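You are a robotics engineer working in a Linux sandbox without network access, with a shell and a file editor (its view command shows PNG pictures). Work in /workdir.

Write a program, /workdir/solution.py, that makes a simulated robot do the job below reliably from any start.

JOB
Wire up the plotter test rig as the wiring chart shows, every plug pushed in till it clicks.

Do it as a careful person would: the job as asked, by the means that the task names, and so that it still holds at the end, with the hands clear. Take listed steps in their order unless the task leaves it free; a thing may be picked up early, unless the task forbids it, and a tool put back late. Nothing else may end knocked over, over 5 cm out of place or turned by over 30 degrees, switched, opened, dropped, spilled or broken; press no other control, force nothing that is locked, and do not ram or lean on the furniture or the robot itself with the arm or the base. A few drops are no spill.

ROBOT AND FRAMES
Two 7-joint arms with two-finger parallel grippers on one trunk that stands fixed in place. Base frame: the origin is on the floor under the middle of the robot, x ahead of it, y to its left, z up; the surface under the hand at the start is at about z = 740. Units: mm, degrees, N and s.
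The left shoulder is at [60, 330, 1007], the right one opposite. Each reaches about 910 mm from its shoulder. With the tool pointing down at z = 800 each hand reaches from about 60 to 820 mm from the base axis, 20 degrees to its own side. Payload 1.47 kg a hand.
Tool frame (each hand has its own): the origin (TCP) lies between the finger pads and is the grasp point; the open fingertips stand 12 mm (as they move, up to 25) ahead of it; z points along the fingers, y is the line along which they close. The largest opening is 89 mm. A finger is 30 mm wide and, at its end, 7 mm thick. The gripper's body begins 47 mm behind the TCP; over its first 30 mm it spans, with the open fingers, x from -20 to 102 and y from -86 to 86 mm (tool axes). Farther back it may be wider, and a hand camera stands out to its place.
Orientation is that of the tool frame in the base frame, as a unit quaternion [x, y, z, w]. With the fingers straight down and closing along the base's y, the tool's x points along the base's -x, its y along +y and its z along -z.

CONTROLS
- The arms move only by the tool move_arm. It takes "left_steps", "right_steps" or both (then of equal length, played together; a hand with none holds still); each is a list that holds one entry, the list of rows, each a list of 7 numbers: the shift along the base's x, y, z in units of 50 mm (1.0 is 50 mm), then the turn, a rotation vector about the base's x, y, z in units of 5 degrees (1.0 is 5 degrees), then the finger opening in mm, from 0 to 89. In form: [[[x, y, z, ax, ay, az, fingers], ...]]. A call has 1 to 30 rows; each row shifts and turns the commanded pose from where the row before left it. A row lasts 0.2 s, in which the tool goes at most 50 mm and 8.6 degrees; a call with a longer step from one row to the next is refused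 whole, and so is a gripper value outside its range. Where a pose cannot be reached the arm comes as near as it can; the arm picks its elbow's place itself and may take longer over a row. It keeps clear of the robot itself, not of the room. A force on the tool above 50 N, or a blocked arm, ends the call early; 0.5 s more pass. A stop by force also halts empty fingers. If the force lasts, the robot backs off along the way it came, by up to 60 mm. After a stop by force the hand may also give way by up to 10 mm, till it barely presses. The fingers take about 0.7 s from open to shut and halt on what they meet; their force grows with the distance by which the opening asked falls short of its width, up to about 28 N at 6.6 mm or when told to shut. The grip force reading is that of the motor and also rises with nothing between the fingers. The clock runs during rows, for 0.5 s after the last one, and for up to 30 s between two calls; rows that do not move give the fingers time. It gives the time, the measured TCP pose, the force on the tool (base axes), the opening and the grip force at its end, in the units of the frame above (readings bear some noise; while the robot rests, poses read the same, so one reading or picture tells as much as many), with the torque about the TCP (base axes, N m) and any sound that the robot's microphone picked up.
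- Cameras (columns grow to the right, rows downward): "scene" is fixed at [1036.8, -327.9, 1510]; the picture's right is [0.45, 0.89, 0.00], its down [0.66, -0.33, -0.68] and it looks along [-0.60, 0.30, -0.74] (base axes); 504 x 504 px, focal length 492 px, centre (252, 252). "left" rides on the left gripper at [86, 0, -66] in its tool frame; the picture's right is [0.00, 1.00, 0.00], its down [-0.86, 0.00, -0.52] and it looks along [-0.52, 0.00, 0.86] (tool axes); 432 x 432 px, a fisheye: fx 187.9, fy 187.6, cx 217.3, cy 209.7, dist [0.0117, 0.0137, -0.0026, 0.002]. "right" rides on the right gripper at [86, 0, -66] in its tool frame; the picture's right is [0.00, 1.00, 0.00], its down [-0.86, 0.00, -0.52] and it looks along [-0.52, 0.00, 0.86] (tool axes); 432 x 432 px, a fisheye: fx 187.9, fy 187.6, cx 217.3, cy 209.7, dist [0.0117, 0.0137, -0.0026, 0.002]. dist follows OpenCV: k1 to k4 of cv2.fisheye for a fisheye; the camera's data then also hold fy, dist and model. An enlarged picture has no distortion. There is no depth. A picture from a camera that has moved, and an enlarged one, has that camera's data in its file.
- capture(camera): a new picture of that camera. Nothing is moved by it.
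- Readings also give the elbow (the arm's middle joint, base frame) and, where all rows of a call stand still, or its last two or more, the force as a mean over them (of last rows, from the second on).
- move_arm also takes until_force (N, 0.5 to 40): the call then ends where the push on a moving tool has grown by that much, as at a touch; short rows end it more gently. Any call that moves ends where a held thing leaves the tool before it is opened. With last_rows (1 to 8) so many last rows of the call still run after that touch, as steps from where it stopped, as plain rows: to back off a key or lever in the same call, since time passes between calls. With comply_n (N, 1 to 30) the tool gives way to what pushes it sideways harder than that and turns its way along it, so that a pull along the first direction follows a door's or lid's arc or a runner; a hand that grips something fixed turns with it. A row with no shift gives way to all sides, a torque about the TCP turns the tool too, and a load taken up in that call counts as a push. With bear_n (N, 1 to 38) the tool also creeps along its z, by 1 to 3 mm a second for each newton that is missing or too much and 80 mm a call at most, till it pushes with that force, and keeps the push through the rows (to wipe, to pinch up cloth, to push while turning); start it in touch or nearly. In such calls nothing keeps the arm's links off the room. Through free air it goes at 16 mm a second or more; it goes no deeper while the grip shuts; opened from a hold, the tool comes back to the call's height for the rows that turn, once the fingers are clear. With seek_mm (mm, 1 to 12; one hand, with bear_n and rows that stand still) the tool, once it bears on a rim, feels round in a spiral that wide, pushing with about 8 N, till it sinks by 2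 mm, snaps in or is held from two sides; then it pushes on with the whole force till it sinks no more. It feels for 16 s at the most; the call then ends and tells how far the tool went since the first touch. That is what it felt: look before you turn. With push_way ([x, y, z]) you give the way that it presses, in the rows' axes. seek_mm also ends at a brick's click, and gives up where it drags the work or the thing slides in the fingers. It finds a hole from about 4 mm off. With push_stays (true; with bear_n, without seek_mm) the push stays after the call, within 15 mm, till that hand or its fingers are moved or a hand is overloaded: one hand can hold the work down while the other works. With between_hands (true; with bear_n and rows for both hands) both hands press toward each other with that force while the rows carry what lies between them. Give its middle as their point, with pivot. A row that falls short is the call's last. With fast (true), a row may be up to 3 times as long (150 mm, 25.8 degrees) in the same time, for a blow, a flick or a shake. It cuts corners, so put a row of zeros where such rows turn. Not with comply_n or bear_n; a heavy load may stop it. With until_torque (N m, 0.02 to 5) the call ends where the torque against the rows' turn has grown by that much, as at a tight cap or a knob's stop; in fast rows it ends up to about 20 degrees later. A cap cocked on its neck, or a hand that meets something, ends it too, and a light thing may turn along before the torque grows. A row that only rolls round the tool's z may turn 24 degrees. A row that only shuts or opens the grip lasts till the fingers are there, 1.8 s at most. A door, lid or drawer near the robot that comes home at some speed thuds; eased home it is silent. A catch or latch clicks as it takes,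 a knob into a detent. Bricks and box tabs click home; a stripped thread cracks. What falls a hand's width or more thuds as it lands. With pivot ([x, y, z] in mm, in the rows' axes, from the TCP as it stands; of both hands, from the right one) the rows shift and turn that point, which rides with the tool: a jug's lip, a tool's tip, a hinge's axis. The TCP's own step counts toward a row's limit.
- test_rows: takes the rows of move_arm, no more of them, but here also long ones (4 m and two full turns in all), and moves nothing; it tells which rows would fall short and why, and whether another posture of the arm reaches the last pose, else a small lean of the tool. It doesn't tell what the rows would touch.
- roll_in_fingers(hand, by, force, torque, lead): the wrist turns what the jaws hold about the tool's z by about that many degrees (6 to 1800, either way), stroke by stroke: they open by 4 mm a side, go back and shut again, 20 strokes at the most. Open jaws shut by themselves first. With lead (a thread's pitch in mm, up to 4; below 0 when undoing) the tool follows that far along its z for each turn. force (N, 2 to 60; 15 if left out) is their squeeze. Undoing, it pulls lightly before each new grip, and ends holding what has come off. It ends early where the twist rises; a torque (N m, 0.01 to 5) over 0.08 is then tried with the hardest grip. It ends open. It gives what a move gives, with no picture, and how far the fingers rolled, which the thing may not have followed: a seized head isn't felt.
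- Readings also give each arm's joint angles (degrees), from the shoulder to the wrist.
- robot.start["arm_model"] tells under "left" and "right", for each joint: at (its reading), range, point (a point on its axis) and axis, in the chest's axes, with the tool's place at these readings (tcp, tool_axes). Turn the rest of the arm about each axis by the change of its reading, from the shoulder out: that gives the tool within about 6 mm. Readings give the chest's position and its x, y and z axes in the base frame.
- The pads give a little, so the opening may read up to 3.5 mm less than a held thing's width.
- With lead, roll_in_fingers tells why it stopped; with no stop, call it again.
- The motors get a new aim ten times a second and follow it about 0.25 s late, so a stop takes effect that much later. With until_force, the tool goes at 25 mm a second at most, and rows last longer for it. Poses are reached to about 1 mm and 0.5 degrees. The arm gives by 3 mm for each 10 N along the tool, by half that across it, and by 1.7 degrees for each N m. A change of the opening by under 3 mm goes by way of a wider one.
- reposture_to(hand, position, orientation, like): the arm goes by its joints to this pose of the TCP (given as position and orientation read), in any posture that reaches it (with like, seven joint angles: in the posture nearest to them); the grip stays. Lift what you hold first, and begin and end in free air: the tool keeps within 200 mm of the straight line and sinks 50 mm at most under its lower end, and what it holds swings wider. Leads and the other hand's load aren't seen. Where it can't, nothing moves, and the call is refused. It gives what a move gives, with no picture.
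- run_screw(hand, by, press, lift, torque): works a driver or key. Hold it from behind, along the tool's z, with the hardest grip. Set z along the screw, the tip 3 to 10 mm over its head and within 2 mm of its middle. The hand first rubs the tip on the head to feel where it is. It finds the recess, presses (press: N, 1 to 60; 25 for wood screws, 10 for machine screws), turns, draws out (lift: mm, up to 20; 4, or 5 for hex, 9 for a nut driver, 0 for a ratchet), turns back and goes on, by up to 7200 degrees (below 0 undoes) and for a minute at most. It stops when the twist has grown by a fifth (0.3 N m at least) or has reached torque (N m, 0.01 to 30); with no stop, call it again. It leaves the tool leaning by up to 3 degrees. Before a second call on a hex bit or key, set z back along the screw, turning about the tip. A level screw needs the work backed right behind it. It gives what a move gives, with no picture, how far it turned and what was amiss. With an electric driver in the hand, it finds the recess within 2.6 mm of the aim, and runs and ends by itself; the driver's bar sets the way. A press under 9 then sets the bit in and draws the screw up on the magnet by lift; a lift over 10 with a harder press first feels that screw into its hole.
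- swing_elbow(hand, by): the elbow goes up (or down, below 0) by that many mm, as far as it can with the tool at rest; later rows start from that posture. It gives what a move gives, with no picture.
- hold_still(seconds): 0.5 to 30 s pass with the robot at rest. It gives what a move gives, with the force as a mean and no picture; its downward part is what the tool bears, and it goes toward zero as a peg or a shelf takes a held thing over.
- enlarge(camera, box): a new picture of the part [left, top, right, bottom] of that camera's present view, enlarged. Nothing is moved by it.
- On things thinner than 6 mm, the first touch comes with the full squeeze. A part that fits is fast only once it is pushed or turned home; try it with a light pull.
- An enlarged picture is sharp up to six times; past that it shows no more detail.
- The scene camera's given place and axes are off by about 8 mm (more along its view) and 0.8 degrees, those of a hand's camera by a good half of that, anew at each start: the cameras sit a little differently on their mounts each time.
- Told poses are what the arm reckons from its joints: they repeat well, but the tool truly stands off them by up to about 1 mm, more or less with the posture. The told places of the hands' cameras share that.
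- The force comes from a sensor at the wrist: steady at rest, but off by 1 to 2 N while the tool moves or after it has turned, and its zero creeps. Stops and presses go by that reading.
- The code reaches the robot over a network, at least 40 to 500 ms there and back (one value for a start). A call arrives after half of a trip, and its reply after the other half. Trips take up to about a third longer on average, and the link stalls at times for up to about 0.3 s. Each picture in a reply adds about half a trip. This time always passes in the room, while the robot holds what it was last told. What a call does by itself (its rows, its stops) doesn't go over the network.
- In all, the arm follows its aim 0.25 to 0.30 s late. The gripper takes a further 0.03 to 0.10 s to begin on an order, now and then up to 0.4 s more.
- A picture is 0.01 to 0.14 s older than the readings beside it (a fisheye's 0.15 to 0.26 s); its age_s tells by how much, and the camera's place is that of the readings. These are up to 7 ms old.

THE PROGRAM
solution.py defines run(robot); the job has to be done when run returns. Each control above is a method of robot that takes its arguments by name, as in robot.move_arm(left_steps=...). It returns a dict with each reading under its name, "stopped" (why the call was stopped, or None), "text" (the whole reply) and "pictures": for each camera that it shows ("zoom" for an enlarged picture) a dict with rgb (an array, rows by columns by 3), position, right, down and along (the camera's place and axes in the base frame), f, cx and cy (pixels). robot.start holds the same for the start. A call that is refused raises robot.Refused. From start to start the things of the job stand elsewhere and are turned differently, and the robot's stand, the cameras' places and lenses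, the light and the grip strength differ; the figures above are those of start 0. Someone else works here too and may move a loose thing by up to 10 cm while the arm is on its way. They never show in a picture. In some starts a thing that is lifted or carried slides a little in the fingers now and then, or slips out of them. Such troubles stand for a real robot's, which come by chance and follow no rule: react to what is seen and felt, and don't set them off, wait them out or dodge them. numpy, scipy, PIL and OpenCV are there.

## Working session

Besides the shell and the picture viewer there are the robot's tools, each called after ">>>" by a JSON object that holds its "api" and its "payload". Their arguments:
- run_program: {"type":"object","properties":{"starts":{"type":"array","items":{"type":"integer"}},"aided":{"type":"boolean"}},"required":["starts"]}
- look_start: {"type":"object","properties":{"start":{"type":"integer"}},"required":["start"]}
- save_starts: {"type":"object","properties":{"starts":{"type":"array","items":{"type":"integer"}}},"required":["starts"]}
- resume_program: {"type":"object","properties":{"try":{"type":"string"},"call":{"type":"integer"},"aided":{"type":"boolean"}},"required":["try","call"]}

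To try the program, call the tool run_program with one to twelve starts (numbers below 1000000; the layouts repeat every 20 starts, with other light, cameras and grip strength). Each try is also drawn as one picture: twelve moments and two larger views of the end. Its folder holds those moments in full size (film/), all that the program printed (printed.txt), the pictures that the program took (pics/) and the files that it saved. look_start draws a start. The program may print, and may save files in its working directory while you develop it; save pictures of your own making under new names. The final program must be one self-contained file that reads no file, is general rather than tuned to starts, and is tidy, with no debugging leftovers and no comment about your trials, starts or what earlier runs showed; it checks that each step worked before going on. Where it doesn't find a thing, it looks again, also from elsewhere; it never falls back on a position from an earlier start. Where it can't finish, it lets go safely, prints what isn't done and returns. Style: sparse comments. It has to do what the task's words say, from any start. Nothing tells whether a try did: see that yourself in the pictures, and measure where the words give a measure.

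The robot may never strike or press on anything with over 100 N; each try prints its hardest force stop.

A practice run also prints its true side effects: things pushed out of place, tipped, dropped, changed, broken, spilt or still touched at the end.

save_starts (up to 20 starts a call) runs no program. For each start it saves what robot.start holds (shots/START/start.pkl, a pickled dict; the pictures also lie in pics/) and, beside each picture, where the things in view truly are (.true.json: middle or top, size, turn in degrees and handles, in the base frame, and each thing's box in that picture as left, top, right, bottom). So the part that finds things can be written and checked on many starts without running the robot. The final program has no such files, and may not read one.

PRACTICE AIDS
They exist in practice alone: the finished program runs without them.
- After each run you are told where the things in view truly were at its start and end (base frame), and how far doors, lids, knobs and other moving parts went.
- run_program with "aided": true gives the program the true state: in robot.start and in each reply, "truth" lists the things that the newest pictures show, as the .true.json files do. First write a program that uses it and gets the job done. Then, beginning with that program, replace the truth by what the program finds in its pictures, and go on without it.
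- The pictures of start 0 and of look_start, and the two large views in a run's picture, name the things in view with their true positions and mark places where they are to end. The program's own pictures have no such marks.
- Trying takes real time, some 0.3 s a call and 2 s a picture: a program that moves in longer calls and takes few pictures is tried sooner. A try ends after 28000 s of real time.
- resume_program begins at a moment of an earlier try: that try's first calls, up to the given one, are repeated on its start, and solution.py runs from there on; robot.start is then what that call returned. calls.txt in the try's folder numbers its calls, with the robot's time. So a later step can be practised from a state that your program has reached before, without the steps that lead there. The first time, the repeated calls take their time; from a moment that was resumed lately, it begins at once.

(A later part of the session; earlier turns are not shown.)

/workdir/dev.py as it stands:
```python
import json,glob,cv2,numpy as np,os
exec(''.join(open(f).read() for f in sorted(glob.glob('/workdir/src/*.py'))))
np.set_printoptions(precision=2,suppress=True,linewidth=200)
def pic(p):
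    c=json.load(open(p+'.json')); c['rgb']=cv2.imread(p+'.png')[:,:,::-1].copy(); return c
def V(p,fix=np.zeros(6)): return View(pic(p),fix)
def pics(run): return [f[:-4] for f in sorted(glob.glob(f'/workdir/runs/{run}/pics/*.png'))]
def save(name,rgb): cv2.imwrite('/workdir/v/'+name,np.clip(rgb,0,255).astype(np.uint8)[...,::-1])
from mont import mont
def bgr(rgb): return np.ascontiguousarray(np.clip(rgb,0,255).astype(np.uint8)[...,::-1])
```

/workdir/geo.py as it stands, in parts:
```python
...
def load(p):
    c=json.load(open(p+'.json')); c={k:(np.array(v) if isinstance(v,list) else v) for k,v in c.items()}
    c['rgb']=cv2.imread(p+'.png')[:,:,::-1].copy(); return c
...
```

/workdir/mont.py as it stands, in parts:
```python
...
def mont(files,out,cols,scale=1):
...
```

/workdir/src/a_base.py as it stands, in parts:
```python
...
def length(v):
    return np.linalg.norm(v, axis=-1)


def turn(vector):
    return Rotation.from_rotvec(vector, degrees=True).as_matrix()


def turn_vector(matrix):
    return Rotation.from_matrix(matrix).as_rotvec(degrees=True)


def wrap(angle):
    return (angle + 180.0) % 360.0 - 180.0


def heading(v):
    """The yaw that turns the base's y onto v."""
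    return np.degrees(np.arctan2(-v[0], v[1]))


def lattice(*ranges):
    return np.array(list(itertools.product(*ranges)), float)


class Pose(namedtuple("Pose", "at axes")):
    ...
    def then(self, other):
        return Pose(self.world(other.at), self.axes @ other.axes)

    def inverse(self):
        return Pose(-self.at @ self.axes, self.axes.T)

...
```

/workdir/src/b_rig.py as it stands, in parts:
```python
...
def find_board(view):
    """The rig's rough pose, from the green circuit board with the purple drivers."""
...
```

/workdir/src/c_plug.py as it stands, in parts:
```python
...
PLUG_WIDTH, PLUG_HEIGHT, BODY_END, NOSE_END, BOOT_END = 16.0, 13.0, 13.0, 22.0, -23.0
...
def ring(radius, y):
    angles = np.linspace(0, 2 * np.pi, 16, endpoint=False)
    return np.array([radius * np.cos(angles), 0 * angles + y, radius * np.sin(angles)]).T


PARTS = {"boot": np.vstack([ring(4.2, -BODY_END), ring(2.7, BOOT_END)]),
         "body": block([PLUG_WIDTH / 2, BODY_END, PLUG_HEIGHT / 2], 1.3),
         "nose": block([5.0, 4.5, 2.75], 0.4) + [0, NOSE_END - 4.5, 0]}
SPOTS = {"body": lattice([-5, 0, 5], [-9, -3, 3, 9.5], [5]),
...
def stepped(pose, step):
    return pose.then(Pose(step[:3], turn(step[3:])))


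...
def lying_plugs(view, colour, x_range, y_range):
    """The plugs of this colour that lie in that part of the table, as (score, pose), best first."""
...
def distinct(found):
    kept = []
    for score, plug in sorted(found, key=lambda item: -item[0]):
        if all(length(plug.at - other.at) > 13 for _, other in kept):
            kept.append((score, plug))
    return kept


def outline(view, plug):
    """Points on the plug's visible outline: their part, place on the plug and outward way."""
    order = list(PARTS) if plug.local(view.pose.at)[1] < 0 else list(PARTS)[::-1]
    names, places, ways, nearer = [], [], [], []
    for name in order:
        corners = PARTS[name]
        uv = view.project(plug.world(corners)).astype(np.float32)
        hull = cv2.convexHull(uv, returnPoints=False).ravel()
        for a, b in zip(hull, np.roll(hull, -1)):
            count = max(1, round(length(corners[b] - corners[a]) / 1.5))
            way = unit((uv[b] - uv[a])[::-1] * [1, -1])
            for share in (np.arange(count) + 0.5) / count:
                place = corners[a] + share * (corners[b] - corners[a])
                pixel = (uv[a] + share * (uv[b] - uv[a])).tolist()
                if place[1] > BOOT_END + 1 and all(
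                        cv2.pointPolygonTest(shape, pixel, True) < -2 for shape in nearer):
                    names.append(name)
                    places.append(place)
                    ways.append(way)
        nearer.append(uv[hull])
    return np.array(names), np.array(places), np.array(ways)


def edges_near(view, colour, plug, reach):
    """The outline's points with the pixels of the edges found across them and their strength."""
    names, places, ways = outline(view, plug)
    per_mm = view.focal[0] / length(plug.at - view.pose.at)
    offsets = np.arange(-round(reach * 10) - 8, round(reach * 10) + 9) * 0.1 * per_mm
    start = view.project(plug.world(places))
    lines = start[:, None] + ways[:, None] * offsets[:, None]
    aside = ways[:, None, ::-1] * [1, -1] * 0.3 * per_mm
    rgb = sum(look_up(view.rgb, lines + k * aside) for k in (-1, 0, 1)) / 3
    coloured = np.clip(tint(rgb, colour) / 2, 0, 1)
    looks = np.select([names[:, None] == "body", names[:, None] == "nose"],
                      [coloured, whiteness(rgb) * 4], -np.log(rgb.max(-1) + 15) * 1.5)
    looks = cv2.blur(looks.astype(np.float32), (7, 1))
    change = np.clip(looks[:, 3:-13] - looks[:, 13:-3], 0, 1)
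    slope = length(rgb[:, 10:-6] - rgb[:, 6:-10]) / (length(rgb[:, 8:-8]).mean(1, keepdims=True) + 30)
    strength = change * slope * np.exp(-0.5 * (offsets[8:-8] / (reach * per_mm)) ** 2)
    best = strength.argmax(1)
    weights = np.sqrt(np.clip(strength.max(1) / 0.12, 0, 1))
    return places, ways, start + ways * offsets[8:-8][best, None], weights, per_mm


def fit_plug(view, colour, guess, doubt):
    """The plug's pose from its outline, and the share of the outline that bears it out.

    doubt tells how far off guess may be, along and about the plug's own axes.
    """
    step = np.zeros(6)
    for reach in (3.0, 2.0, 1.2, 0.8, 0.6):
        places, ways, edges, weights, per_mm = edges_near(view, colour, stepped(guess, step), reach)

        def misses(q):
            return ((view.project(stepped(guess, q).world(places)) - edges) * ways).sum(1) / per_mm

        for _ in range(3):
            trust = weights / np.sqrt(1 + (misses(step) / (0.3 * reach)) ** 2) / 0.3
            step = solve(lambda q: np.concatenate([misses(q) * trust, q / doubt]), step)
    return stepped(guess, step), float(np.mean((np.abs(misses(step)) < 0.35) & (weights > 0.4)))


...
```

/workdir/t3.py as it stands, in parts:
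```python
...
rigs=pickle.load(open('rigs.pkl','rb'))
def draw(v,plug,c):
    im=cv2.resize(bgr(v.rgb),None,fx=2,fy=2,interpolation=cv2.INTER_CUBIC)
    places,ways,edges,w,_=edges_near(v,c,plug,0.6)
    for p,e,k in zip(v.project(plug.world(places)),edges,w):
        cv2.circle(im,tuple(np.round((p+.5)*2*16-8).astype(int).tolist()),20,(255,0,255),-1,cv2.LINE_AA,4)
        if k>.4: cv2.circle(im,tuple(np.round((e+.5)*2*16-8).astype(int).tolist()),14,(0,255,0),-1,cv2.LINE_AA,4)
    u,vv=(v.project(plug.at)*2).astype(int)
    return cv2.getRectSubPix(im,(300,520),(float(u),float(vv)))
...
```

View /workdir/v/a.png

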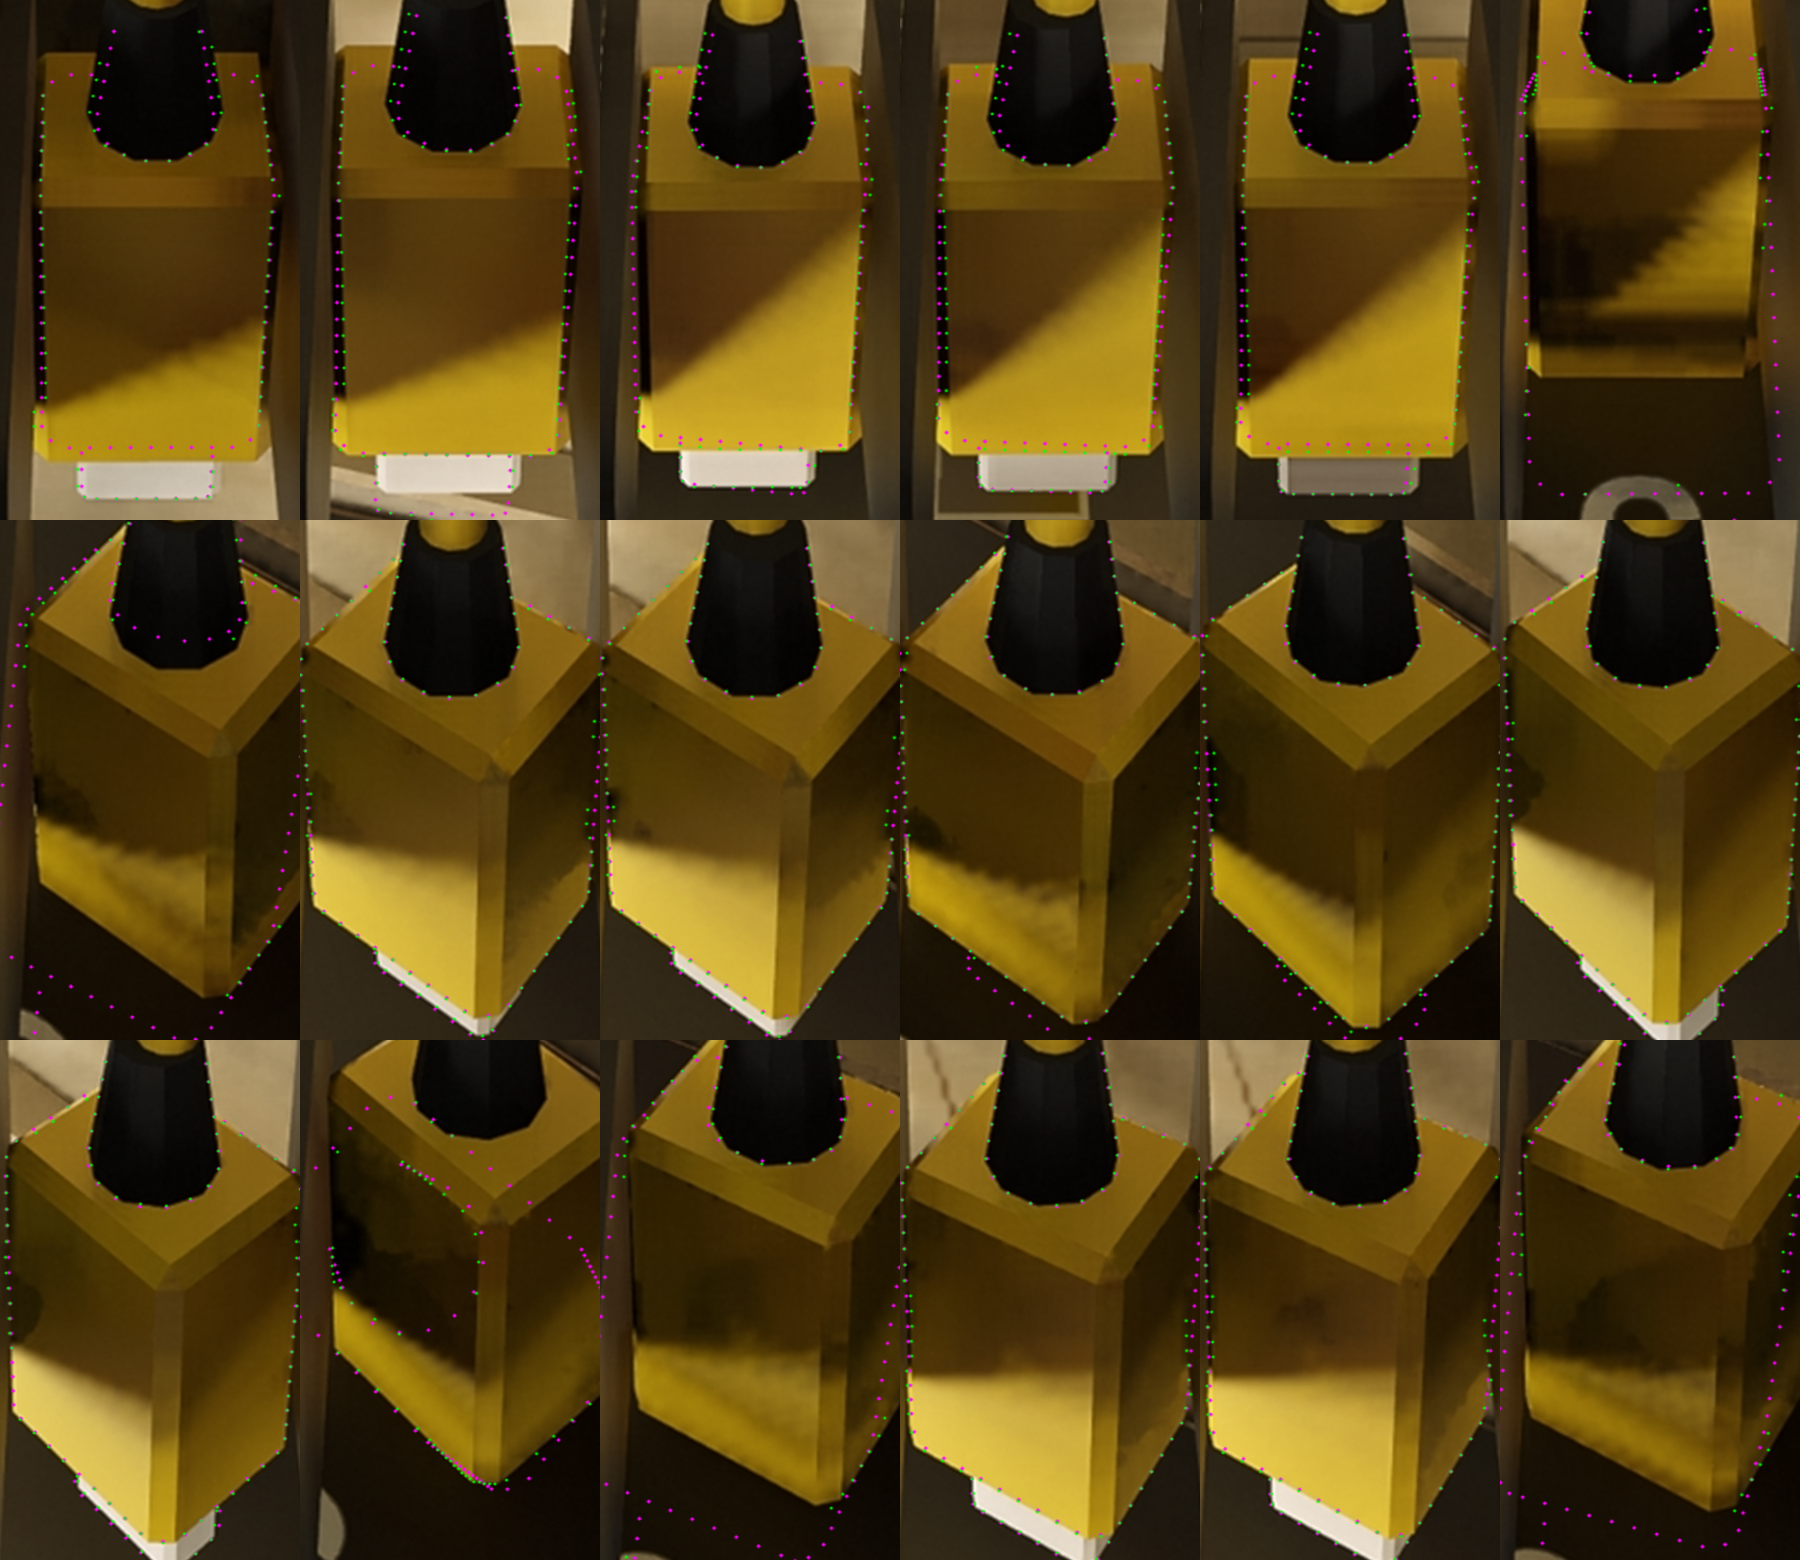

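```bash
cd /workdir && python3 - <<'E'
s=open('src/c_plug.py').read()
s=s.replace("ring(4.2, -BODY_END), ring(2.7, BOOT_END)","ring(4.1, -BODY_END), ring(2.75, BOOT_END)").replace("PLUG_HEIGHT / 2], 1.3)","PLUG_HEIGHT / 2], 1.2)").replace("[5.0, 4.5, 2.75]","[5.0, 4.5, 2.5]")
s=s.replace('''def outline(view, plug):
    """Points on the plug's visible outline: their part, place on the plug and outward way."""''','''def outline(view, plug, held):
    """Points on the plug's visible outline: their part, place on the plug and outward way."""''')
s=s.replace('''            for share in (np.arange(count)''','''            if held and name == "body" and abs(way[0]) > 0.9:
                continue
            for share in (np.arange(count)''')
s=s.replace("def edges_near(view, colour, plug, reach):","def edges_near(view, colour, plug, reach, held):").replace("outline(view, plug)\n","outline(view, plug, held)\n")
s=s.replace("def fit_plug(view, colour, guess, doubt):","def fit_plug(view, colour, guess, doubt, held=False, start=(0,) * 6):")
s=s.replace("    step = np.zeros(6)\n    for reach","    step = np.array(start, float)\n    for reach")
s=s.replace("edges_near(view, colour, stepped(guess, step), reach)","edges_near(view, colour, stepped(guess, step), reach, held)")
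s=s.replace("q / doubt]","q / np.array(doubt)]")
open('src/c_plug.py','w').write(s)
s=open('t3.py').read()
s=s.replace("def draw(v,plug,c):","def draw(v,plug,c,held=False):").replace("edges_near(v,c,plug,0.6)","edges_near(v,c,plug,0.6,held)")
open('t3.py','w').write(s)
E
cat > t4.py <<'E'
from t3 import *
fix=rigs[0][2]
CAM=Pose(np.array([86,0,-66.]),np.array([[0,1,0],[-.8563,0,-.5165],[-.5165,0,.8563]]).T)
FACE=np.array([[0,-1,0],[-1,0,0],[0,0,-1.]]).T
L=[(p,0) for p in pics('004_start0')[7:9]+pics('005_start0')[:4]]+[(p,1) for p in pics('007_start0')]
ims=[]
for p,diag in L:
    v=V(p,fix); tool=v.told.then(CAM.inverse())
    g=tool.then(Pose(np.array([-9,0,17.]),FACE.T))
    if diag: g=stepped(g,np.array([0,0,0,0,38,0.]))
    R=[]
    for a,b in lattice([0,-4,4,-8,8],[0,-12,12]):
        R.append(fit_plug(v,'yellow',g,[3,5,5,10,8 if diag else 1,1.5],True,[0,a,0,b,0,0]))
    q,sup=max(R,key=lambda r:r[1])
    h=tool.inverse().then(q)
    print(p[-8:],round(sup,2),h.at,turn_vector(FACE@h.axes),'| world',q.at,turn_vector(q.axes),[int(r[1]*10) for r in R])
    ims.append(draw(v,q,'yellow',True))
mont(ims[:18],'v/a.png',6,.7)
E
python3 t4.py
```

```text
058_zoom 0.94 [-7.38 -0.25 18.57] [-0.22 -0.05 -0.36] | world [555.29  48.92 748.14] [-0.22  0.06 19.57] [9, 9, 9, 9, 9, 9, 2, 0, 4, 9, 9, 9, 2, 2, 2]
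063_zoom 1.0 [-7.4  -0.09 18.7 ] [ 0.1  -0.04  0.34] | world [554.76  49.21 777.03] [ 0.1   0.13 20.25] [10, 10, 8, 10, 10, 10, 1, 1, 5, 10, 10, 10, 2, 1, 2]
066_zoom 1.0 [-7.14 -0.12 18.54] [0.03 0.05 0.39] | world [561.74  66.26 784.28] [ 0.05 -0.05  0.53] [10, 4, 5, 10, 10, 10, 2, 4, 6, 10, 10, 10, 2, 2, 2]
068_zoom 1.0 [-7.15 -0.12 18.51] [0.06 0.08 0.33] | world [561.45  81.37 784.05] [0.34 0.43 0.42] [10, 5, 5, 10, 10, 10, 2, 2, 4, 10, 10, 10, 2, 1, 1]
072_zoom 1.0 [-7.09 -0.1  18.47] [0.05 0.01 0.19] | world [561.47  91.79 784.13] [0.05 0.33 0.16] [10, 4, 4, 10, 10, 10, 1, 4, 4, 10, 10, 10, 1, 1, 1]
075_zoom 0.76 [-7.17 -0.18 18.68] [-0.43  0.1  -0.11] | world [564.18 100.45 780.36] [-3.2  -1.23 -0.87] [7, 4, 4, 7, 7, 7, 2, 1, 5, 7, 6, 5, 2, 2, 2]
086_zoom 0.88 [-9.31 -0.01 15.04] [-2.75 38.07  0.19] | world [563.63 100.26 779.7 ] [-2.23 -0.82 -1.7 ] [8, 8, 8, 8, 8, 8, 8, 8, 8, 1, 2, 2, 8, 8, 5]
089_zoom 1.0 [-9.83 -0.07 15.34] [-1.73 37.07  0.1 ] | world [563.89  71.   779.68] [-1.25 -1.89 -1.55] [9, 9, 9, 9, 10, 9, 9, 9, 9, 2, 2, 2, 9, 9, 5]
100_zoom 1.0 [-9.78 -0.14 15.44] [-1.54 37.1  -0.59] | world [564.2   70.48 779.82] [-1.21 -1.72 -2.21] [10, 10, 10, 10, 10, 10, 10, 10, 10, 0, 5, 3, 10, 10, 5]
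105_zoom 0.86 [-9.54 -0.12 15.37] [-1.99 37.91 -0.6 ] | world [563.25 100.56 779.64] [-2.82 -1.72 -3.23] [8, 8, 8, 8, 8, 8, 8, 8, 8, 2, 1, 1, 8, 8, 4]
114_zoom 0.81 [-9.03 -0.14 16.7 ] [-0.05 46.55  0.56] | world [564.12 100.05 779.14] [-0.04  1.55 -0.75] [8, 8, 8, 8, 8, 8, 8, 8, 8, 7, 5, 7, 8, 3, 5]
117_zoom 1.0 [-9.74 -0.13 17.2 ] [ 0.52 46.37  0.67] | world [564.67  70.98 779.23] [ 0.5   1.34 -0.47] [10, 10, 10, 10, 10, 10, 10, 10, 10, 4, 6, 5, 10, 3, 3]
128_zoom 1.0 [-9.6  -0.11 17.1 ] [ 0.83 46.68  0.24] | world [564.77  70.47 779.78] [ 0.9   1.59 -0.77] [10, 10, 10, 10, 10, 10, 10, 10, 10, 5, 5, 4, 10, 3, 1]
132_zoom 0.81 [-9.05 -0.12 16.68] [ 0.22 47.28  0.07] | world [563.73 100.81 779.13] [-0.48  2.48 -0.41] [8, 8, 8, 8, 8, 8, 8, 8, 4, 6, 4, 7, 4, 2, 5]
142_zoom 0.83 [-8.98 -0.16 16.68] [ 0.78 31.86  0.27] | world [564.2  100.24 779.09] [ 0.58  1.73 -0.51] [8, 8, 8, 8, 8, 8, 8, 6, 8, 7, 6, 4, 4, 3, 4]
144_zoom 0.98 [-9.29 -0.09 16.81] [ 1.   31.72  0.44] | world [564.26  70.51 778.41] [ 0.76  1.52 -0.38] [9, 9, 9, 9, 9, 9, 9, 9, 5, 4, 9, 5, 5, 3, 5]
155_zoom 0.97 [-9.46 -0.12 16.93] [ 1.21 30.67  0.07] | world [564.59  70.48 778.81] [ 1.05  0.49 -0.65] [9, 9, 9, 9, 9, 9, 9, 9, 5, 5, 9, 4, 5, 2, 5]
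159_zoom 0.82 [-8.95 -0.22 16.66] [ 1.21 31.08  0.03] | world [564.06 100.71 779.3 ] [-0.62  0.71 -1.88] [8, 8, 8, 8, 8, 8, 8, 8, 5, 5, 7, 8, 5, 2, 1]
```

View /workdir/v/a.png

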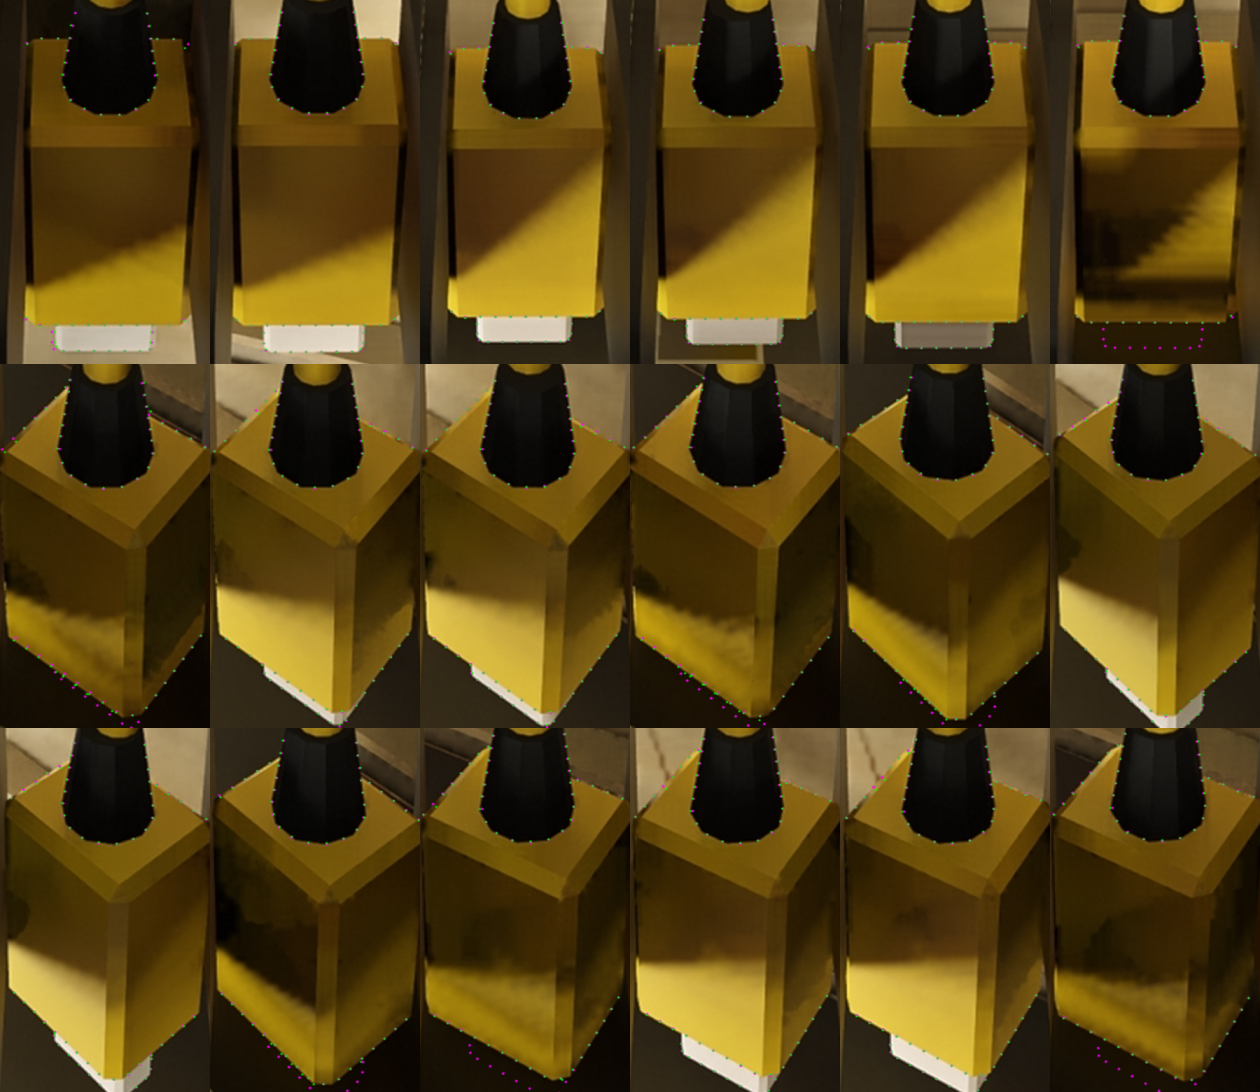

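```bash
cd /workdir && cat > t5.py <<'E'
from t3 import *
def truth(s):
    T={}
    for c in ('left','right','scene'):
        for t in json.load(open(f'shots/{s}/pics/000_{c}.true.json'))['things']:
            if t['name'].endswith('plug'): T[(t['name'],tuple(t['centre']))]=t
    return list(T.values())
if __name__=='__main__':
  for s in (0,1,5,9,17,18):
    P=pics(f'009_start{s}')[3:]; rig=Pose(*rigs[s][:2]); T=truth(s)
    for idx in ((5,6),(4,)):
      t0=time.time(); out=[]
      for c in COLOURS:
        F=distinct([f for i in idx for f in lying_plugs(V(P[i],rigs[s][2]),c,(rig.at[0]-350,rig.at[0]+380),(rig.at[1]-340,rig.at[1]))])
        for sc,p in F:
            t=min([t for t in T if t['name'].startswith(c)],key=lambda t:length(p.at-t['centre']))
            out.append(f"{c[0]} {sc:.2f} {length((p.at-t['centre'])[:2]):.1f} {wrap(heading(p.axes[:,1])-t['yaw']):.0f}")
      print(s,idx,len(T),' | '.join(out),round(time.time()-t0,1))
E
python3 t5.py
```

```text
0 (5, 6) 8 r 1.00 1.2 -2 | r 1.00 1.5 -1 | r 0.59 168.2 19 | y 1.00 0.3 0 | y 1.00 0.1 -1 | y 0.66 342.0 -50 | y 0.62 357.5 98 | g 1.00 0.5 2 | g 1.00 0.3 1 | g 0.83 409.8 -126 | g 0.69 422.3 77 | g 0.57 201.7 -117 | b 1.00 1.1 1 | b 1.00 0.6 0 0.8
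0 (4,) 8 r 1.00 2.0 -3 | r 0.98 2.0 -1 | y 1.00 0.9 0 | y 0.99 1.2 -0 | y 0.61 354.7 103 | g 1.00 0.7 1 | g 1.00 0.9 0 | g 0.66 419.3 74 | g 0.63 407.1 -128 | g 0.60 135.1 -142 | b 1.00 0.5 0 | b 1.00 0.6 0 0.7
1 (5, 6) 8 r 1.00 0.6 0 | r 1.00 0.7 -1 | y 1.00 0.7 -1 | y 1.00 0.8 -2 | y 0.70 361.3 65 | y 0.68 340.7 95 | y 0.60 330.2 -13 | g 1.00 0.3 1 | g 1.00 0.8 1 | g 0.79 478.3 109 | g 0.74 454.7 -72 | g 0.69 18.0 12 | g 0.60 446.2 -108 | b 1.00 0.4 1 | b 1.00 0.9 1 0.8
1 (4,) 8 r 1.00 0.5 -2 | r 0.99 0.6 -4 | y 1.00 0.4 -1 | y 0.99 1.0 -1 | g 1.00 0.8 1 | g 1.00 0.4 -0 | g 0.63 461.8 78 | g 0.59 450.2 -120 | b 1.00 0.9 1 | b 1.00 1.6 -0 0.5
5 (5, 6) 8 r 1.00 0.4 -0 | r 1.00 1.0 -1 | y 1.00 0.5 0 | y 1.00 1.2 0 | y 0.69 269.4 -29 | y 0.61 275.6 -171 | g 1.00 2.1 4 | g 1.00 3.7 4 | g 0.73 239.8 1 | g 0.71 411.0 -114 | g 0.56 192.5 -145 | b 1.00 2.5 0 | b 0.87 2.6 2 | b 0.81 110.8 -156 | b 0.78 206.7 -72 | b 0.77 151.1 -33 | b 0.72 88.9 -140 0.8
5 (4,) 8 r 1.00 1.0 -1 | r 0.99 0.5 -2 | y 0.99 1.2 0 | y 0.97 0.5 0 | y 0.56 270.2 -25 | g 0.95 1.5 1 | g 0.92 1.2 2 | b 0.95 2.4 3 | b 0.90 3.7 3 | b 0.80 117.2 -147 | b 0.80 139.0 -34 | b 0.75 168.2 -67 | b 0.72 94.5 14 | b 0.70 208.7 -63 | b 0.63 197.9 -46 0.7
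9 (5, 6) 8 r 1.00 0.9 0 | r 0.95 0.9 1 | r 0.68 38.8 166 | r 0.60 203.7 77 | r 0.58 183.0 -44 | r 0.55 107.1 -13 | y 1.00 0.5 -1 | y 1.00 0.7 -0 | y 0.64 287.4 -66 | y 0.61 303.9 83 | y 0.59 204.2 88 | g 1.00 0.5 0 | g 1.00 1.1 1 | g 0.76 360.2 -124 | g 0.62 161.4 4 | b 1.00 2.0 1 | b 1.00 2.0 2 1.0
9 (4,) 8 r 0.96 1.1 -1 | r 0.89 1.1 -1 | y 1.00 0.7 -0 | y 1.00 0.6 -1 | y 0.61 301.2 90 | g 1.00 1.3 0 | g 0.99 0.8 0 | g 0.73 360.8 -124 | b 1.00 2.0 2 | b 1.00 2.3 1 0.9
17 (5, 6) 8 r 1.00 1.9 -1 | r 1.00 1.6 -2 | r 0.58 194.0 151 | y 1.00 0.5 -0 | y 1.00 0.4 0 | y 0.65 376.6 -36 | y 0.59 382.7 -26 | g 1.00 0.7 -1 | g 1.00 0.5 -1 | g 0.78 365.0 -128 | g 0.67 112.1 -17 | g 0.63 38.1 168 | g 0.62 87.5 -125 | b 1.00 0.8 1 | b 1.00 0.9 -0 | b 0.61 60.8 7 1.1
17 (4,) 8 r 1.00 1.4 -3 | r 0.97 1.8 -3 | y 1.00 1.1 -1 | y 0.99 0.8 -1 | g 1.00 1.2 -1 | g 1.00 0.3 0 | g 0.68 374.2 70 | b 1.00 1.3 1 | b 1.00 1.3 -1 0.8
18 (5, 6) 8 r 1.00 1.5 0 | r 1.00 0.4 -1 | y 1.00 0.9 0 | y 1.00 0.8 0 | y 0.64 305.2 -61 | y 0.57 313.0 164 | g 1.00 0.8 2 | g 1.00 1.1 2 | g 0.67 365.3 -137 | g 0.65 209.4 39 | g 0.55 199.3 78 | b 1.00 1.9 3 | b 1.00 1.0 3 1.0
18 (4,) 8 r 0.90 0.8 -2 | r 0.87 1.2 -4 | y 0.97 0.7 0 | y 0.96 0.4 -0 | g 0.99 1.7 2 | g 0.97 1.1 1 | b 0.97 1.2 3 | b 0.96 2.0 4 0.8
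```

```bash
cd /workdir && cat > t6.py <<'E'
from t5 import *
FACE=np.array([[0,-1,0],[-1,0,0],[0,0,-1.]]).T
def ori(yaw=0,tilt=0,roll=0): return turn([0,0,yaw])@turn([0,-roll,0])@turn([tilt,0,0])@FACE
def need(S,P,R):
    z=R[:,2]; v=P-S-(247+18)*z; a=v@z; p=np.linalg.norm(v-a*z)
    return np.hypot(a,p-76)
SL,SR=np.array([60,330,1007.]),np.array([60,-330,1007.])
for s in range(20):
    rig=find_board(V(f'shots/{s}/pics/000_left'))
    print(s,rig.at[:2].round(), ' '.join(f"{t['name'][0]}({t['centre'][0]-rig.at[0]:.0f},{t['centre'][1]-rig.at[1]:.0f},{t['yaw']:.0f})" for t in sorted(truth(s),key=lambda t:t['centre'][0])))
    for t in truth(s):
        P=np.array(t['centre']); y=t['yaw']
        if need(SL,P,ori(y))>640:
            d=min(need(SL,P,ori(y,ti,r)) for ti in range(-15,21,5) for r in (0,5,10))
            o=[[min(need(S,P,ori(y+m,ti,r)) for ti in range(-55,56,5) for m in ms for r in (-5,0,5)) for ms in ((0,),(-15,15),(-25,25))] for S in (SL,SR)]
            print('      ',t['name'][:3],P[:2],y,'down',int(need(SL,P,ori(y))),'direct',int(d),np.array(o).astype(int).tolist())
E
python3 t6.py
```

```text
0 [548. 114.] b(-152,-170,5) g(-116,-45,-22) b(-86,-165,5) g(-56,-70,-22) y(8,-66,20) y(70,-43,20) r(182,-161,-4) r(248,-166,-4)
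       red [729. -47.] -4.0 down 691 direct 626 [[623, 581, 559], [579, 537, 516]]
       red [795. -52.] -4.0 down 752 direct 688 [[687, 644, 621], [642, 600, 577]]
1 [546. 117.] b(-284,-96,-1) b(-219,-97,-2) g(-153,-77,-26) g(-93,-105,-26) y(6,-56,-13) y(70,-71,-13) r(125,-66,22) r(186,-41,22)
       red [732.  76.] 22.0 down 642 direct 567 [[528, 500, 491], [678, 643, 614]]
2 [542. 118.] b(-208,-41,-4) b(-143,-46,-4) g(-84,-66,9) g(-28,-46,9) y(34,-49,-26) y(92,-80,-26) r(151,-87,-8) r(217,-97,-8)
       red [759.  21.] -8.0 down 688 direct 631 [[645, 604, 576], [610, 574, 559]]
3 [536. 118.] b(-202,-98,-6) b(-136,-105,-6) g(-132,-42,-3) g(-66,-46,-3) y(12,-66,-6) y(78,-73,-6) r(144,-54,9) r(208,-44,9)
       red [744.  74.] 9.0 down 654 direct 586 [[575, 535, 516], [659, 616, 592]]
4 [548.  62.] b(-228,-111,-30) b(-170,-144,-30) g(-110,-71,-36) g(-56,-110,-36) y(28,-156,28) y(84,-121,30) r(166,-103,-39) r(220,-146,-38)
       red [714. -41.] -39.0 down 675 direct 625 [[645, 610, 582], [491, 485, 485]]
       red [767. -84.] -38.0 down 743 direct 694 [[715, 681, 652], [529, 518, 517]]
5 [594. 114.] b(-280,-34,-25) b(-220,-62,-25) g(-109,-95,-24) g(-48,-121,-24) y(71,-73,-4) y(136,-77,-4) r(218,-73,-6) r(283,-79,-6)
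       yel [730.  37.] -4.0 down 655 direct 594 [[603, 561, 536], [598, 560, 544]]
       red [812.  41.] -6.0 down 729 direct 673 [[687, 646, 618], [671, 633, 616]]
       red [877.  35.] -6.0 down 792 direct 737 [[752, 710, 682], [732, 693, 674]]
6 [590. 114.] b(-238,-89,-19) b(-180,-119,-22) g(-130,-95,-31) g(-66,-108,-26) y(16,-97,-5) y(72,-112,-9) r(168,-129,-25) r(224,-158,-34)
       red [757. -15.] -25.0 down 701 direct 656 [[678, 657, 630], [558, 538, 533]]
       red [814. -44.] -34.0 down 765 direct 716 [[737, 702, 673], [589, 574, 572]]
7 [585. 117.] b(-228,-105,18) b(-165,-85,18) g(-78,-140,-2) g(-12,-142,-2) y(58,-108,24) y(119,-81,24) r(209,-28,-1) r(275,-28,-1)
       red [794.  89.] -1.0 down 696 direct 638 [[649, 608, 581], [682, 643, 625]]
       red [860.  89.] -1.0 down 759 direct 702 [[715, 673, 645], [745, 704, 684]]
8 [589. 110.] b(-136,-210,2) g(-89,-28,-20) b(-70,-206,2) g(-27,-52,-20) y(67,-82,-2) y(133,-84,-2) r(164,-22,-20) r(226,-44,-20)
       yel [722.  26.] -2.0 down 652 direct 589 [[592, 550, 526], [593, 554, 535]]
       red [753.  88.] -20.0 down 658 direct 613 [[635, 615, 589], [598, 579, 575]]
       red [815.  65.] -20.0 down 724 direct 679 [[701, 680, 654], [646, 623, 617]]
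9 [584. 214.] b(-208,-177,-1) b(-142,-178,-1) g(-44,-104,-18) g(18,-124,-18) y(70,-119,35) y(124,-81,35) r(216,-121,-26) r(274,-152,-27)
       red [799.  93.] -26.0 down 700 direct 650 [[671, 637, 608], [631, 617, 615]]
       red [858.  62.] -27.0 down 765 direct 715 [[736, 700, 671], [672, 655, 651]]
10 [540. 111.] b(-200,-44,-10) b(-136,-57,-11) g(-83,-50,-25) g(-24,-79,-27) y(37,-75,1) y(103,-79,-3) r(203,-124,-39) r(263,-150,-35)
       red [743. -13.] -39.0 down 688 direct 633 [[652, 614, 585], [526, 521, 521]]
       red [803. -39.] -35.0 down 753 direct 703 [[723, 688, 659], [578, 565, 563]]
11 [536.  66.] b(-202,-91,13) b(-138,-77,12) g(-68,-99,1) g(-2,-116,2) y(58,-142,-20) r(124,-59,2) y(126,-144,-22) r(190,-57,2)
       yel [661. -78.] -22.0 down 650 direct 596 [[615, 578, 550], [460, 434, 427]]
       red [725.   9.] 2.0 down 662 direct 595 [[588, 547, 526], [603, 561, 539]]
12 [589. 112.] b(-209,-50,-12) b(-144,-63,-12) g(-79,-111,-2) g(-13,-113,-2) y(83,-56,30) y(140,-23,30) r(195,-121,-3) r(261,-125,-3)
       red [784.  -9.] -3.0 down 723 direct 660 [[663, 620, 596], [642, 600, 579]]
       red [850. -13.] -3.0 down 785 direct 723 [[728, 684, 659], [705, 663, 640]]
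13 [583. 110.] b(-192,-67,-1) b(-126,-68,-1) g(-97,-129,17) g(-34,-110,17) y(43,-79,6) y(109,-72,6) r(211,-91,9) r(276,-80,9)
       red [794.  19.] 9.0 down 721 direct 651 [[632, 594, 577], [691, 649, 621]]
       red [859.  30.] 9.0 down 777 direct 709 [[694, 654, 635], [756, 714, 686]]
14 [538. 111.] b(-230,-98,27) b(-170,-81,24) g(-110,-31,-26) g(-50,-60,-27) y(18,-134,-4) r(88,-54,-22) y(94,-150,-8) r(150,-80,-23)
15 [547. 116.] b(-229,-181,7) g(-184,-57,1) b(-163,-173,7) g(-118,-56,0) y(38,-76,-7) y(104,-84,-7) r(153,-151,-13) r(217,-165,-13)
       red [700. -35.] -13.0 down 660 direct 602 [[616, 575, 548], [527, 494, 481]]
       red [764. -49.] -13.0 down 723 direct 666 [[681, 639, 612], [587, 551, 535]]
16 [586. 112.] b(-246,-62,-10) b(-180,-73,-10) g(-74,-131,7) g(-8,-123,7) y(58,-59,-9) y(122,-69,-9) r(196,-135,8) r(262,-127,8)
       red [783. -23.] 8.0 down 728 direct 657 [[633, 597, 581], [667, 627, 599]]
       red [848. -15.] 8.0 down 784 direct 714 [[694, 656, 638], [732, 691, 663]]
17 [544.  68.] b(-215,-94,4) b(-156,-120,13) g(-75,-42,-15) y(-69,-150,-8) g(-10,-56,-16) y(-4,-158,-8) r(163,-78,9) r(228,-68,9)
       red [707. -11.] 9.0 down 655 direct 583 [[555, 521, 508], [599, 559, 532]]
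       red [772.  -1.] 9.0 down 709 direct 638 [[615, 578, 563], [664, 623, 596]]
18 [585. 112.] b(-208,-146,30) b(-150,-114,28) g(-57,-120,0) g(9,-116,-1) y(63,-74,25) y(122,-46,26) r(192,-128,-36) r(247,-168,-34)
       red [777. -16.] -36.0 down 720 direct 667 [[687, 651, 622], [559, 549, 549]]
       red [832. -55.] -34.0 down 786 direct 737 [[758, 723, 694], [603, 587, 584]]
19 [542. 108.] b(-260,-86,16) b(-196,-68,16) g(-90,-113,-4) g(-24,-118,-4) y(80,-72,32) y(136,-37,32) r(204,-136,-2) r(270,-139,-2)
       red [746. -28.] -2.0 down 697 direct 632 [[628, 586, 564], [604, 562, 541]]
       red [812. -31.] -2.0 down 758 direct 694 [[692, 649, 626], [668, 625, 602]]
```

```bash
cd /workdir && grep -h -i "snap\|pop\|left the tool\|short" runs/00*/printed.txt | cut -c1-420 | head -24; grep -l test_rows e*.py; head -c 1500 runs/007_start0/calls.txt; cat e5.py | head -60
```

```text
right hand would fall short: row 1 (row 1: joint 7 at its end (1 is at the shoulder); short by 103.0 mm and 27.0 degrees; another posture of the arm reaches the last pose)
seek t 87.3 [564.2, 94.8, 798.1] F [0.83, -7.95, -0.17] M [0.01, 0.03, 0.07] gap 16.0 27.3 q [19.0, 27.7, 5.8, 110.1, -1.0, 40.0, -65.8] stopped in row 3 (left hand): it sank and bears again, or is held from two sides; the commanded pose is now the measured one ['the left tool went since the first touch: [2.4, 9.5, -3.9]', 'heard: snap', 'stopped in row 3 (left hand): it sank and bears again, or is held from two side
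out t 99.2 [554.8, 61.9, 790.5] F [0.7, -0.6, 0.0] M [0.09, 0.11, 0.08] gap 20.4 28.0 q [77.5, 38.7, -55.5, 123.9, -74.2, -8.7, 23.7]  ['heard: pop']
seek t 172.1 [553.9, 92.1, 790.8] F [1.05, -7.26, 0.74] M [0.13, 0.12, 0.09] gap 20.4 28.2 q [85.8, 51.9, -70.7, 128.8, -64.8, -27.1, 21.0] stopped in row 3 (left hand): it sank and bears again, or is held from ['the left tool went since the first touch: [-0.3, 6.3, 0.4]', 'heard: snap']
out t 183.7 [552.9, 62.3, 790.1] F [1.0, -0.9, 0.0] M [0.12, 0.13, 0.12] gap 20.4 27.8 q [93.0, 57.3, -71.7, 129.4, -54.8, -23.8, 19.9]  ['heard: pop']
seek t 256.6 [552.5, 92.7, 790.0] F [0.98, -8.37, -0.22] M [0.1, 0.14, 0.15] gap 19.9 28.0 q [92.9, 62.9, -76.0, 132.3, -54.4, -32.2, 21.9] stopped in row 3 (left hand): it sank and bears again, or is held from ['the left tool went since the first touch: [0.2, 6.4, 0.4]', 'heard: snap']
out t 268.1 [556.4, 62.1, 792.3] F [0.7, -0.6, -0.3] M [0.09, 0.09, 0.07] gap 20.4 28.1 q [50.6, 26.0, -24.5, 125.9, -48.0, 5.2, -13.3]  ['heard: pop']
seek t 340.7 [555.6, 93.0, 793.3] F [0.54, -7.07, -1.29] M [0.18, 0.09, 0.14] gap 19.9 27.9 q [47.5, 24.4, -26.5, 129.4, -53.5, -0.5, -12.3] stopped in row 3 (left hand): it sank and bears again, or is held from ['the left tool went since the first touch: [-0.4, 6.8, 0.6]', 'heard: snap']
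up t 58.6 [723.7, -51.7, 796.0] F [0.6, -0.7, 0.2] M [0.09, 0.08, 0.07] gap 0.0 22.8 q [35.1, 65.6, -8.0, 48.0, 0.4, 53.0, -61.4] stopped in row 2 (left hand): the held thing left the tool; the comman []
1 1.4 s move_arm
2 4.5 s move_arm
3 7.2 s move_arm
4 8.2 s move_arm
5 10.2 s move_arm
6 13.9 s move_arm
7 14.8 s move_arm
8 16.2 s move_arm
9 17.4 s move_arm
10 21.1 s move_arm
11 21.9 s move_arm
12 23.3 s move_arm
13 24.5 s move_arm
14 28.4 s move_arm
15 29.2 s move_arm
16 30.4 s move_arm
17 31.7 s move_arm
18 35.3 s move_arm
19 36.3 s move_arm
20 37.6 s move_arm
21 38.8 s move_arm
22 42.5 s move_arm
23 43.3 s move_arm
24 44.6 s move_arm
25 46.5 s move_arm
26 47.5 s move_arm
27 48.7 s move_arm
28 48.8 s enlarge
29 49.9 s move_arm
30 50.9 s move_arm
31 51.8 s move_arm
32 53.0 s move_arm
33 53.1 s enlarge
34 54.4 s move_arm
35 55.4 s move_arm
36 56.2 s move_arm
37 57.5 s move_arm
38 57.7 s enlarge
39 58.8 s move_arm
40 59.8 s move_arm
41 60.8 s move_arm
42 61.8 s move_arm
43 61.9 s enlarge
44 63.0 s move_arm
45 64.0 s move_arm
46 64.8 s move_arm
47 66.0 s move_arm
48 66.2 s enlarge
49 67.3 s move_arm
50 68.3 s move_arm
51 69.5 s move_arm
52 70.8 s move_arm
53 71.6 s move_arm
54 71.8 s enlarge
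55 72.7 s move_arm
56 72.8 s enlarge
57 74.0 s hold_still
58 77.4 s move_arm
59 77.5 s enlarge
60 87.3 s move_arm
61 88.3 s move_arm
62 89.3 s move_arm
63 91.1 s move_arm
64 92.0 s move_arm
65 92.8 s move_arm
66 94.0 s hold_still
67 95.2 s move_arm
68 96.3 s hold_still
69 96.5 s enlarge
70 99.2 s move_arm
71 99.3 s enlarge
72 120.0 s hold_still
73 140.6 s hold_still
74 161.2 s hold_still
75 162.5 s move_arm
76 163.8 s move_arm
77 165.1 s move_arm
78 166.3 s move_arm
79 166.4 s enlarge
80 def run(robot):
    b=Bot(robot); h='left'
    p0,R0=b.pose(h); c=p0+[0,0,-19]
    for roll in (39,45,30):
        b.grip(h,30); b.by(h,[0,-5,25],2)
        R=ori(-1,0,roll); z=R[:,2]
        b.go(h,c-z*50+[0,-3,0],R,gap=34); b.go(h,c-z*15+[0,-3,0],R); b.go(h,c-z*15+[0,-3,0],R); b.still(); b.show(h,'at')
        b.grip(h,0); b.still(); b.show(h,'shut'); b.look(h,c,40)
        p1,_=b.pose(h)
        b.by(h,[0,-30,0],10); b.show(h,'out'); b.look(h,c+[0,-25,0],40)
        for i in range(3):
            b.still(20); b.show(h,'wait')
        b.by(h,[0,-60,60],3); b.by(h,[80,0,0],3);  b.by(h,[-80,0,0],3); b.by(h,[0,60,-60],3); b.show(h,'moved')
        b.look(h,c+[0,-25,0],40)
        b.go(h,p1+[0,-14,0],R); b.go(h,p1+[0,-14,0],R)
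        b.rows(h,[[0]*7]*3,bear_n=15,seek_mm=4,push_way=[0,1,0]); b.show(h,'seek'); b.look(h,c,40)
        if 'heard' not in b.last: break
```

```bash
cd /workdir && python3 -c "
import pickle,numpy as np
s=pickle.load(open('shots/5/start.pkl','rb'))
print([k for k in s]); print(s['arm_model']['left']); print(s['text'][:1500]); print({k:(v if k!='rgb' else v.shape) for k,v in s['pictures']['left'].items()})
for i in range(20):
    s=pickle.load(open(f'shots/{i}/start.pkl','rb')); print(i,s['left_position'],s['right_position'],s['chest position'])
" | cut -c1-1500
```

```text
['stopped', 'text', 'clock', 'left_position', 'left_orientation', 'left_contact_force', 'left_moment', 'left_finger_gap', 'left_grasp_force', 'left_joint angles', 'left_elbow', 'right_position', 'right_orientation', 'right_contact_force', 'right_moment', 'right_finger_gap', 'right_grasp_force', 'right_joint angles', 'right_elbow', 'chest position', 'chest axes', 'pictures', 'arm_model']
{'at': [61.06, -28.52, -22.85, 118.32, -10.72, 88.28, -138.96], 'range': [[-175.0, 175.0], [-116.0, 118.0], [-175.0, 175.0], [-3.0, 181.0], [-175.0, 175.0], [-95.0, 178.0], [-175.0, 175.0]], 'point': [[60.0, 330.0, 0.0], [60.0, 330.0, 0.0], [-7.7, 452.4, 257.5], [30.7, 425.1, 280.6], [300.0, 209.6, 346.5], [300.0, 209.6, 346.5], [357.4, 159.6, 249.6]], 'axis': [[0.0, 0.0, -1.0], [0.8751, 0.4839, 0.0], [0.231, -0.4178, -0.8787], [0.6413, 0.7445, -0.1854], [-0.7537, 0.6566, 0.0296], [0.6569, 0.754, 0.0005], [-0.0007, -0.0001, 1.0]], 'slides': [False, False, False, False, False, False, False], 'tcp': [357.5, 159.7, 99.8], 'tool_axes': [[-1.0, 0.0004, -0.0007], [0.0004, 1.0, 0.0001], [0.0007, 0.0001, -1.0]]}
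clock: 0.0
left_position: [357.7, 159.6, 1106.8]
left_orientation: [0.0, 1.0, 0.0, 0.0]
left_contact_force: [0.0, 0.0, 0.0]
left_moment: [0.0, 0.0, 0.0]
left_finger_gap: 88.8
left_grasp_force: 0.1
left_joint angles: [61.1, -28.5, -22.9, 118.3, -10.7, 88.3, -139.0]
left_elbow: [31.1, 424.9, 1287.9]
right_position: [423.6, -186.9, 1032.5]
right_orientation: [0.001, 1.0, 0.0, -0.001]
right_contact_force: [0.0, 0.0, 0.0]
right_moment: [0.0, 0.0, 0.0]
right_finger_gap: 88.8
right_grasp_force: 0.1
right_joint angles: [81.2, -28.4, -48.9, 122.6, -21.4, 77.9, -139.2]
right_elbow: [83.0, -444.0, 1281.0]
chest position: [-0.1, 0.0, 1007.1]
chest axes: [[1.0, 0.0, 0.0], [0.0, 1.0, 0.0], [0.0, 0.0, 1.0]]
{'position': array([ 271. ,  159.1, 1173.7]), 'right': array([-4.e-04,  1.e+00,  3.e-04]), 'down': array([8.557e-01, 2.000e-04, 5.174e-01]), 'along': array([ 5.174e-01,  5.000e-04, -8.557e-01]), 'f': 187.9, 'cx': 217.3, 'cy': 209.7, 'fy': 187.6, 'dist': array([ 0.0117,  0.0137, -0.0026,  0.002 ]), 'model': 'fisheye', 'age_s': 0.215, 'rgb': (432, 432, 3)}
0 [378.5, 100.1, 1104.4] [415.1, -204.9, 1043.2] [-0.2, 0.0, 1006.9]
1 [449.3, 111.5, 1098.4] [665.3, -330.5, 966.3] [-0.0, -0.1, 1007.1]
2 [381.0, 89.9, 1057.0] [549.8, -330.2, 1057.3] [-0.1, 0.0, 1007.0]
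3 [360.0, 153.8, 1083.5] [549.5, -330.0, 1084.4] [0.1, -0.0, 1007.0]
4 [388.2, 49.5, 1058.5] [433.9, -329.9, 1059.1] [0.2, 0.1, 1006.9]
5 [357.7, 159.6, 1106.8] [423.6, -186.9, 1032.5] [-0.1, 0.0, 1007.1]
6 [422.6, 188.9, 1052.9] [405.9, -222.2, 1055.9] [0.1, -0.0, 1007.1]
7 [377.8, 102.8, 1096.0] [420.3, -193.5, 1013.6] [0.1, 0.0, 1006.8]
8 [380.2, 94.7, 1061.7] [352.7, -170.1, 1119.4] [-0.0, -0.1, 1007.1]
9 [411.8, 211.8, 1057.7] [382.6, -84.8, 1075.7] [-0.0, -0.0, 1007.2]
10 [381.3, 89.6, 1111.9] [401.6, -230.8, 1106.2] [-0.1, 0.1, 1007.0]
11 [376.0, 108.1, 1082.8] [549.7, -330.5, 1083.0] [0.1, 0.1, 1007.0]
12 [430.0, 169.2, 1020.3] [397.5, -237.3, 1079.9] [0.1, 0.1, 1006.7]
13 [359.6, 154.6, 1112.9] [353.5, -169.3, 1116.0] [0.0, -0.0, 1007.0]
14 [380.3, 92.7, 1065.5] [481.6, -313.6, 1011.9] [0.2, 0.1, 1007.0]
15 [304.3, 100.0, 1113.4] [549.2, -330.0, 965.7] [0.0, 0.1, 1007.1]
16 [370.9, 126.4, 1086.1] [421.8, -190.7, 1044.0] [0.0, 0.0, 1007.1]
17 [497.7, 67.9, 1039.0] [433.3, -329.7, 1038.4] [0.0, -0.0, 1007.1]
18 [376.2, 109.5, 1073.8] [432.6, -241.1, 1075.2] [-0.1, -0.1, 1007.0]
19 [358.4, 157.5, 1101.0] [451.2, -230.0, 1013.1] [0.1, -0.1, 1007.1]
```

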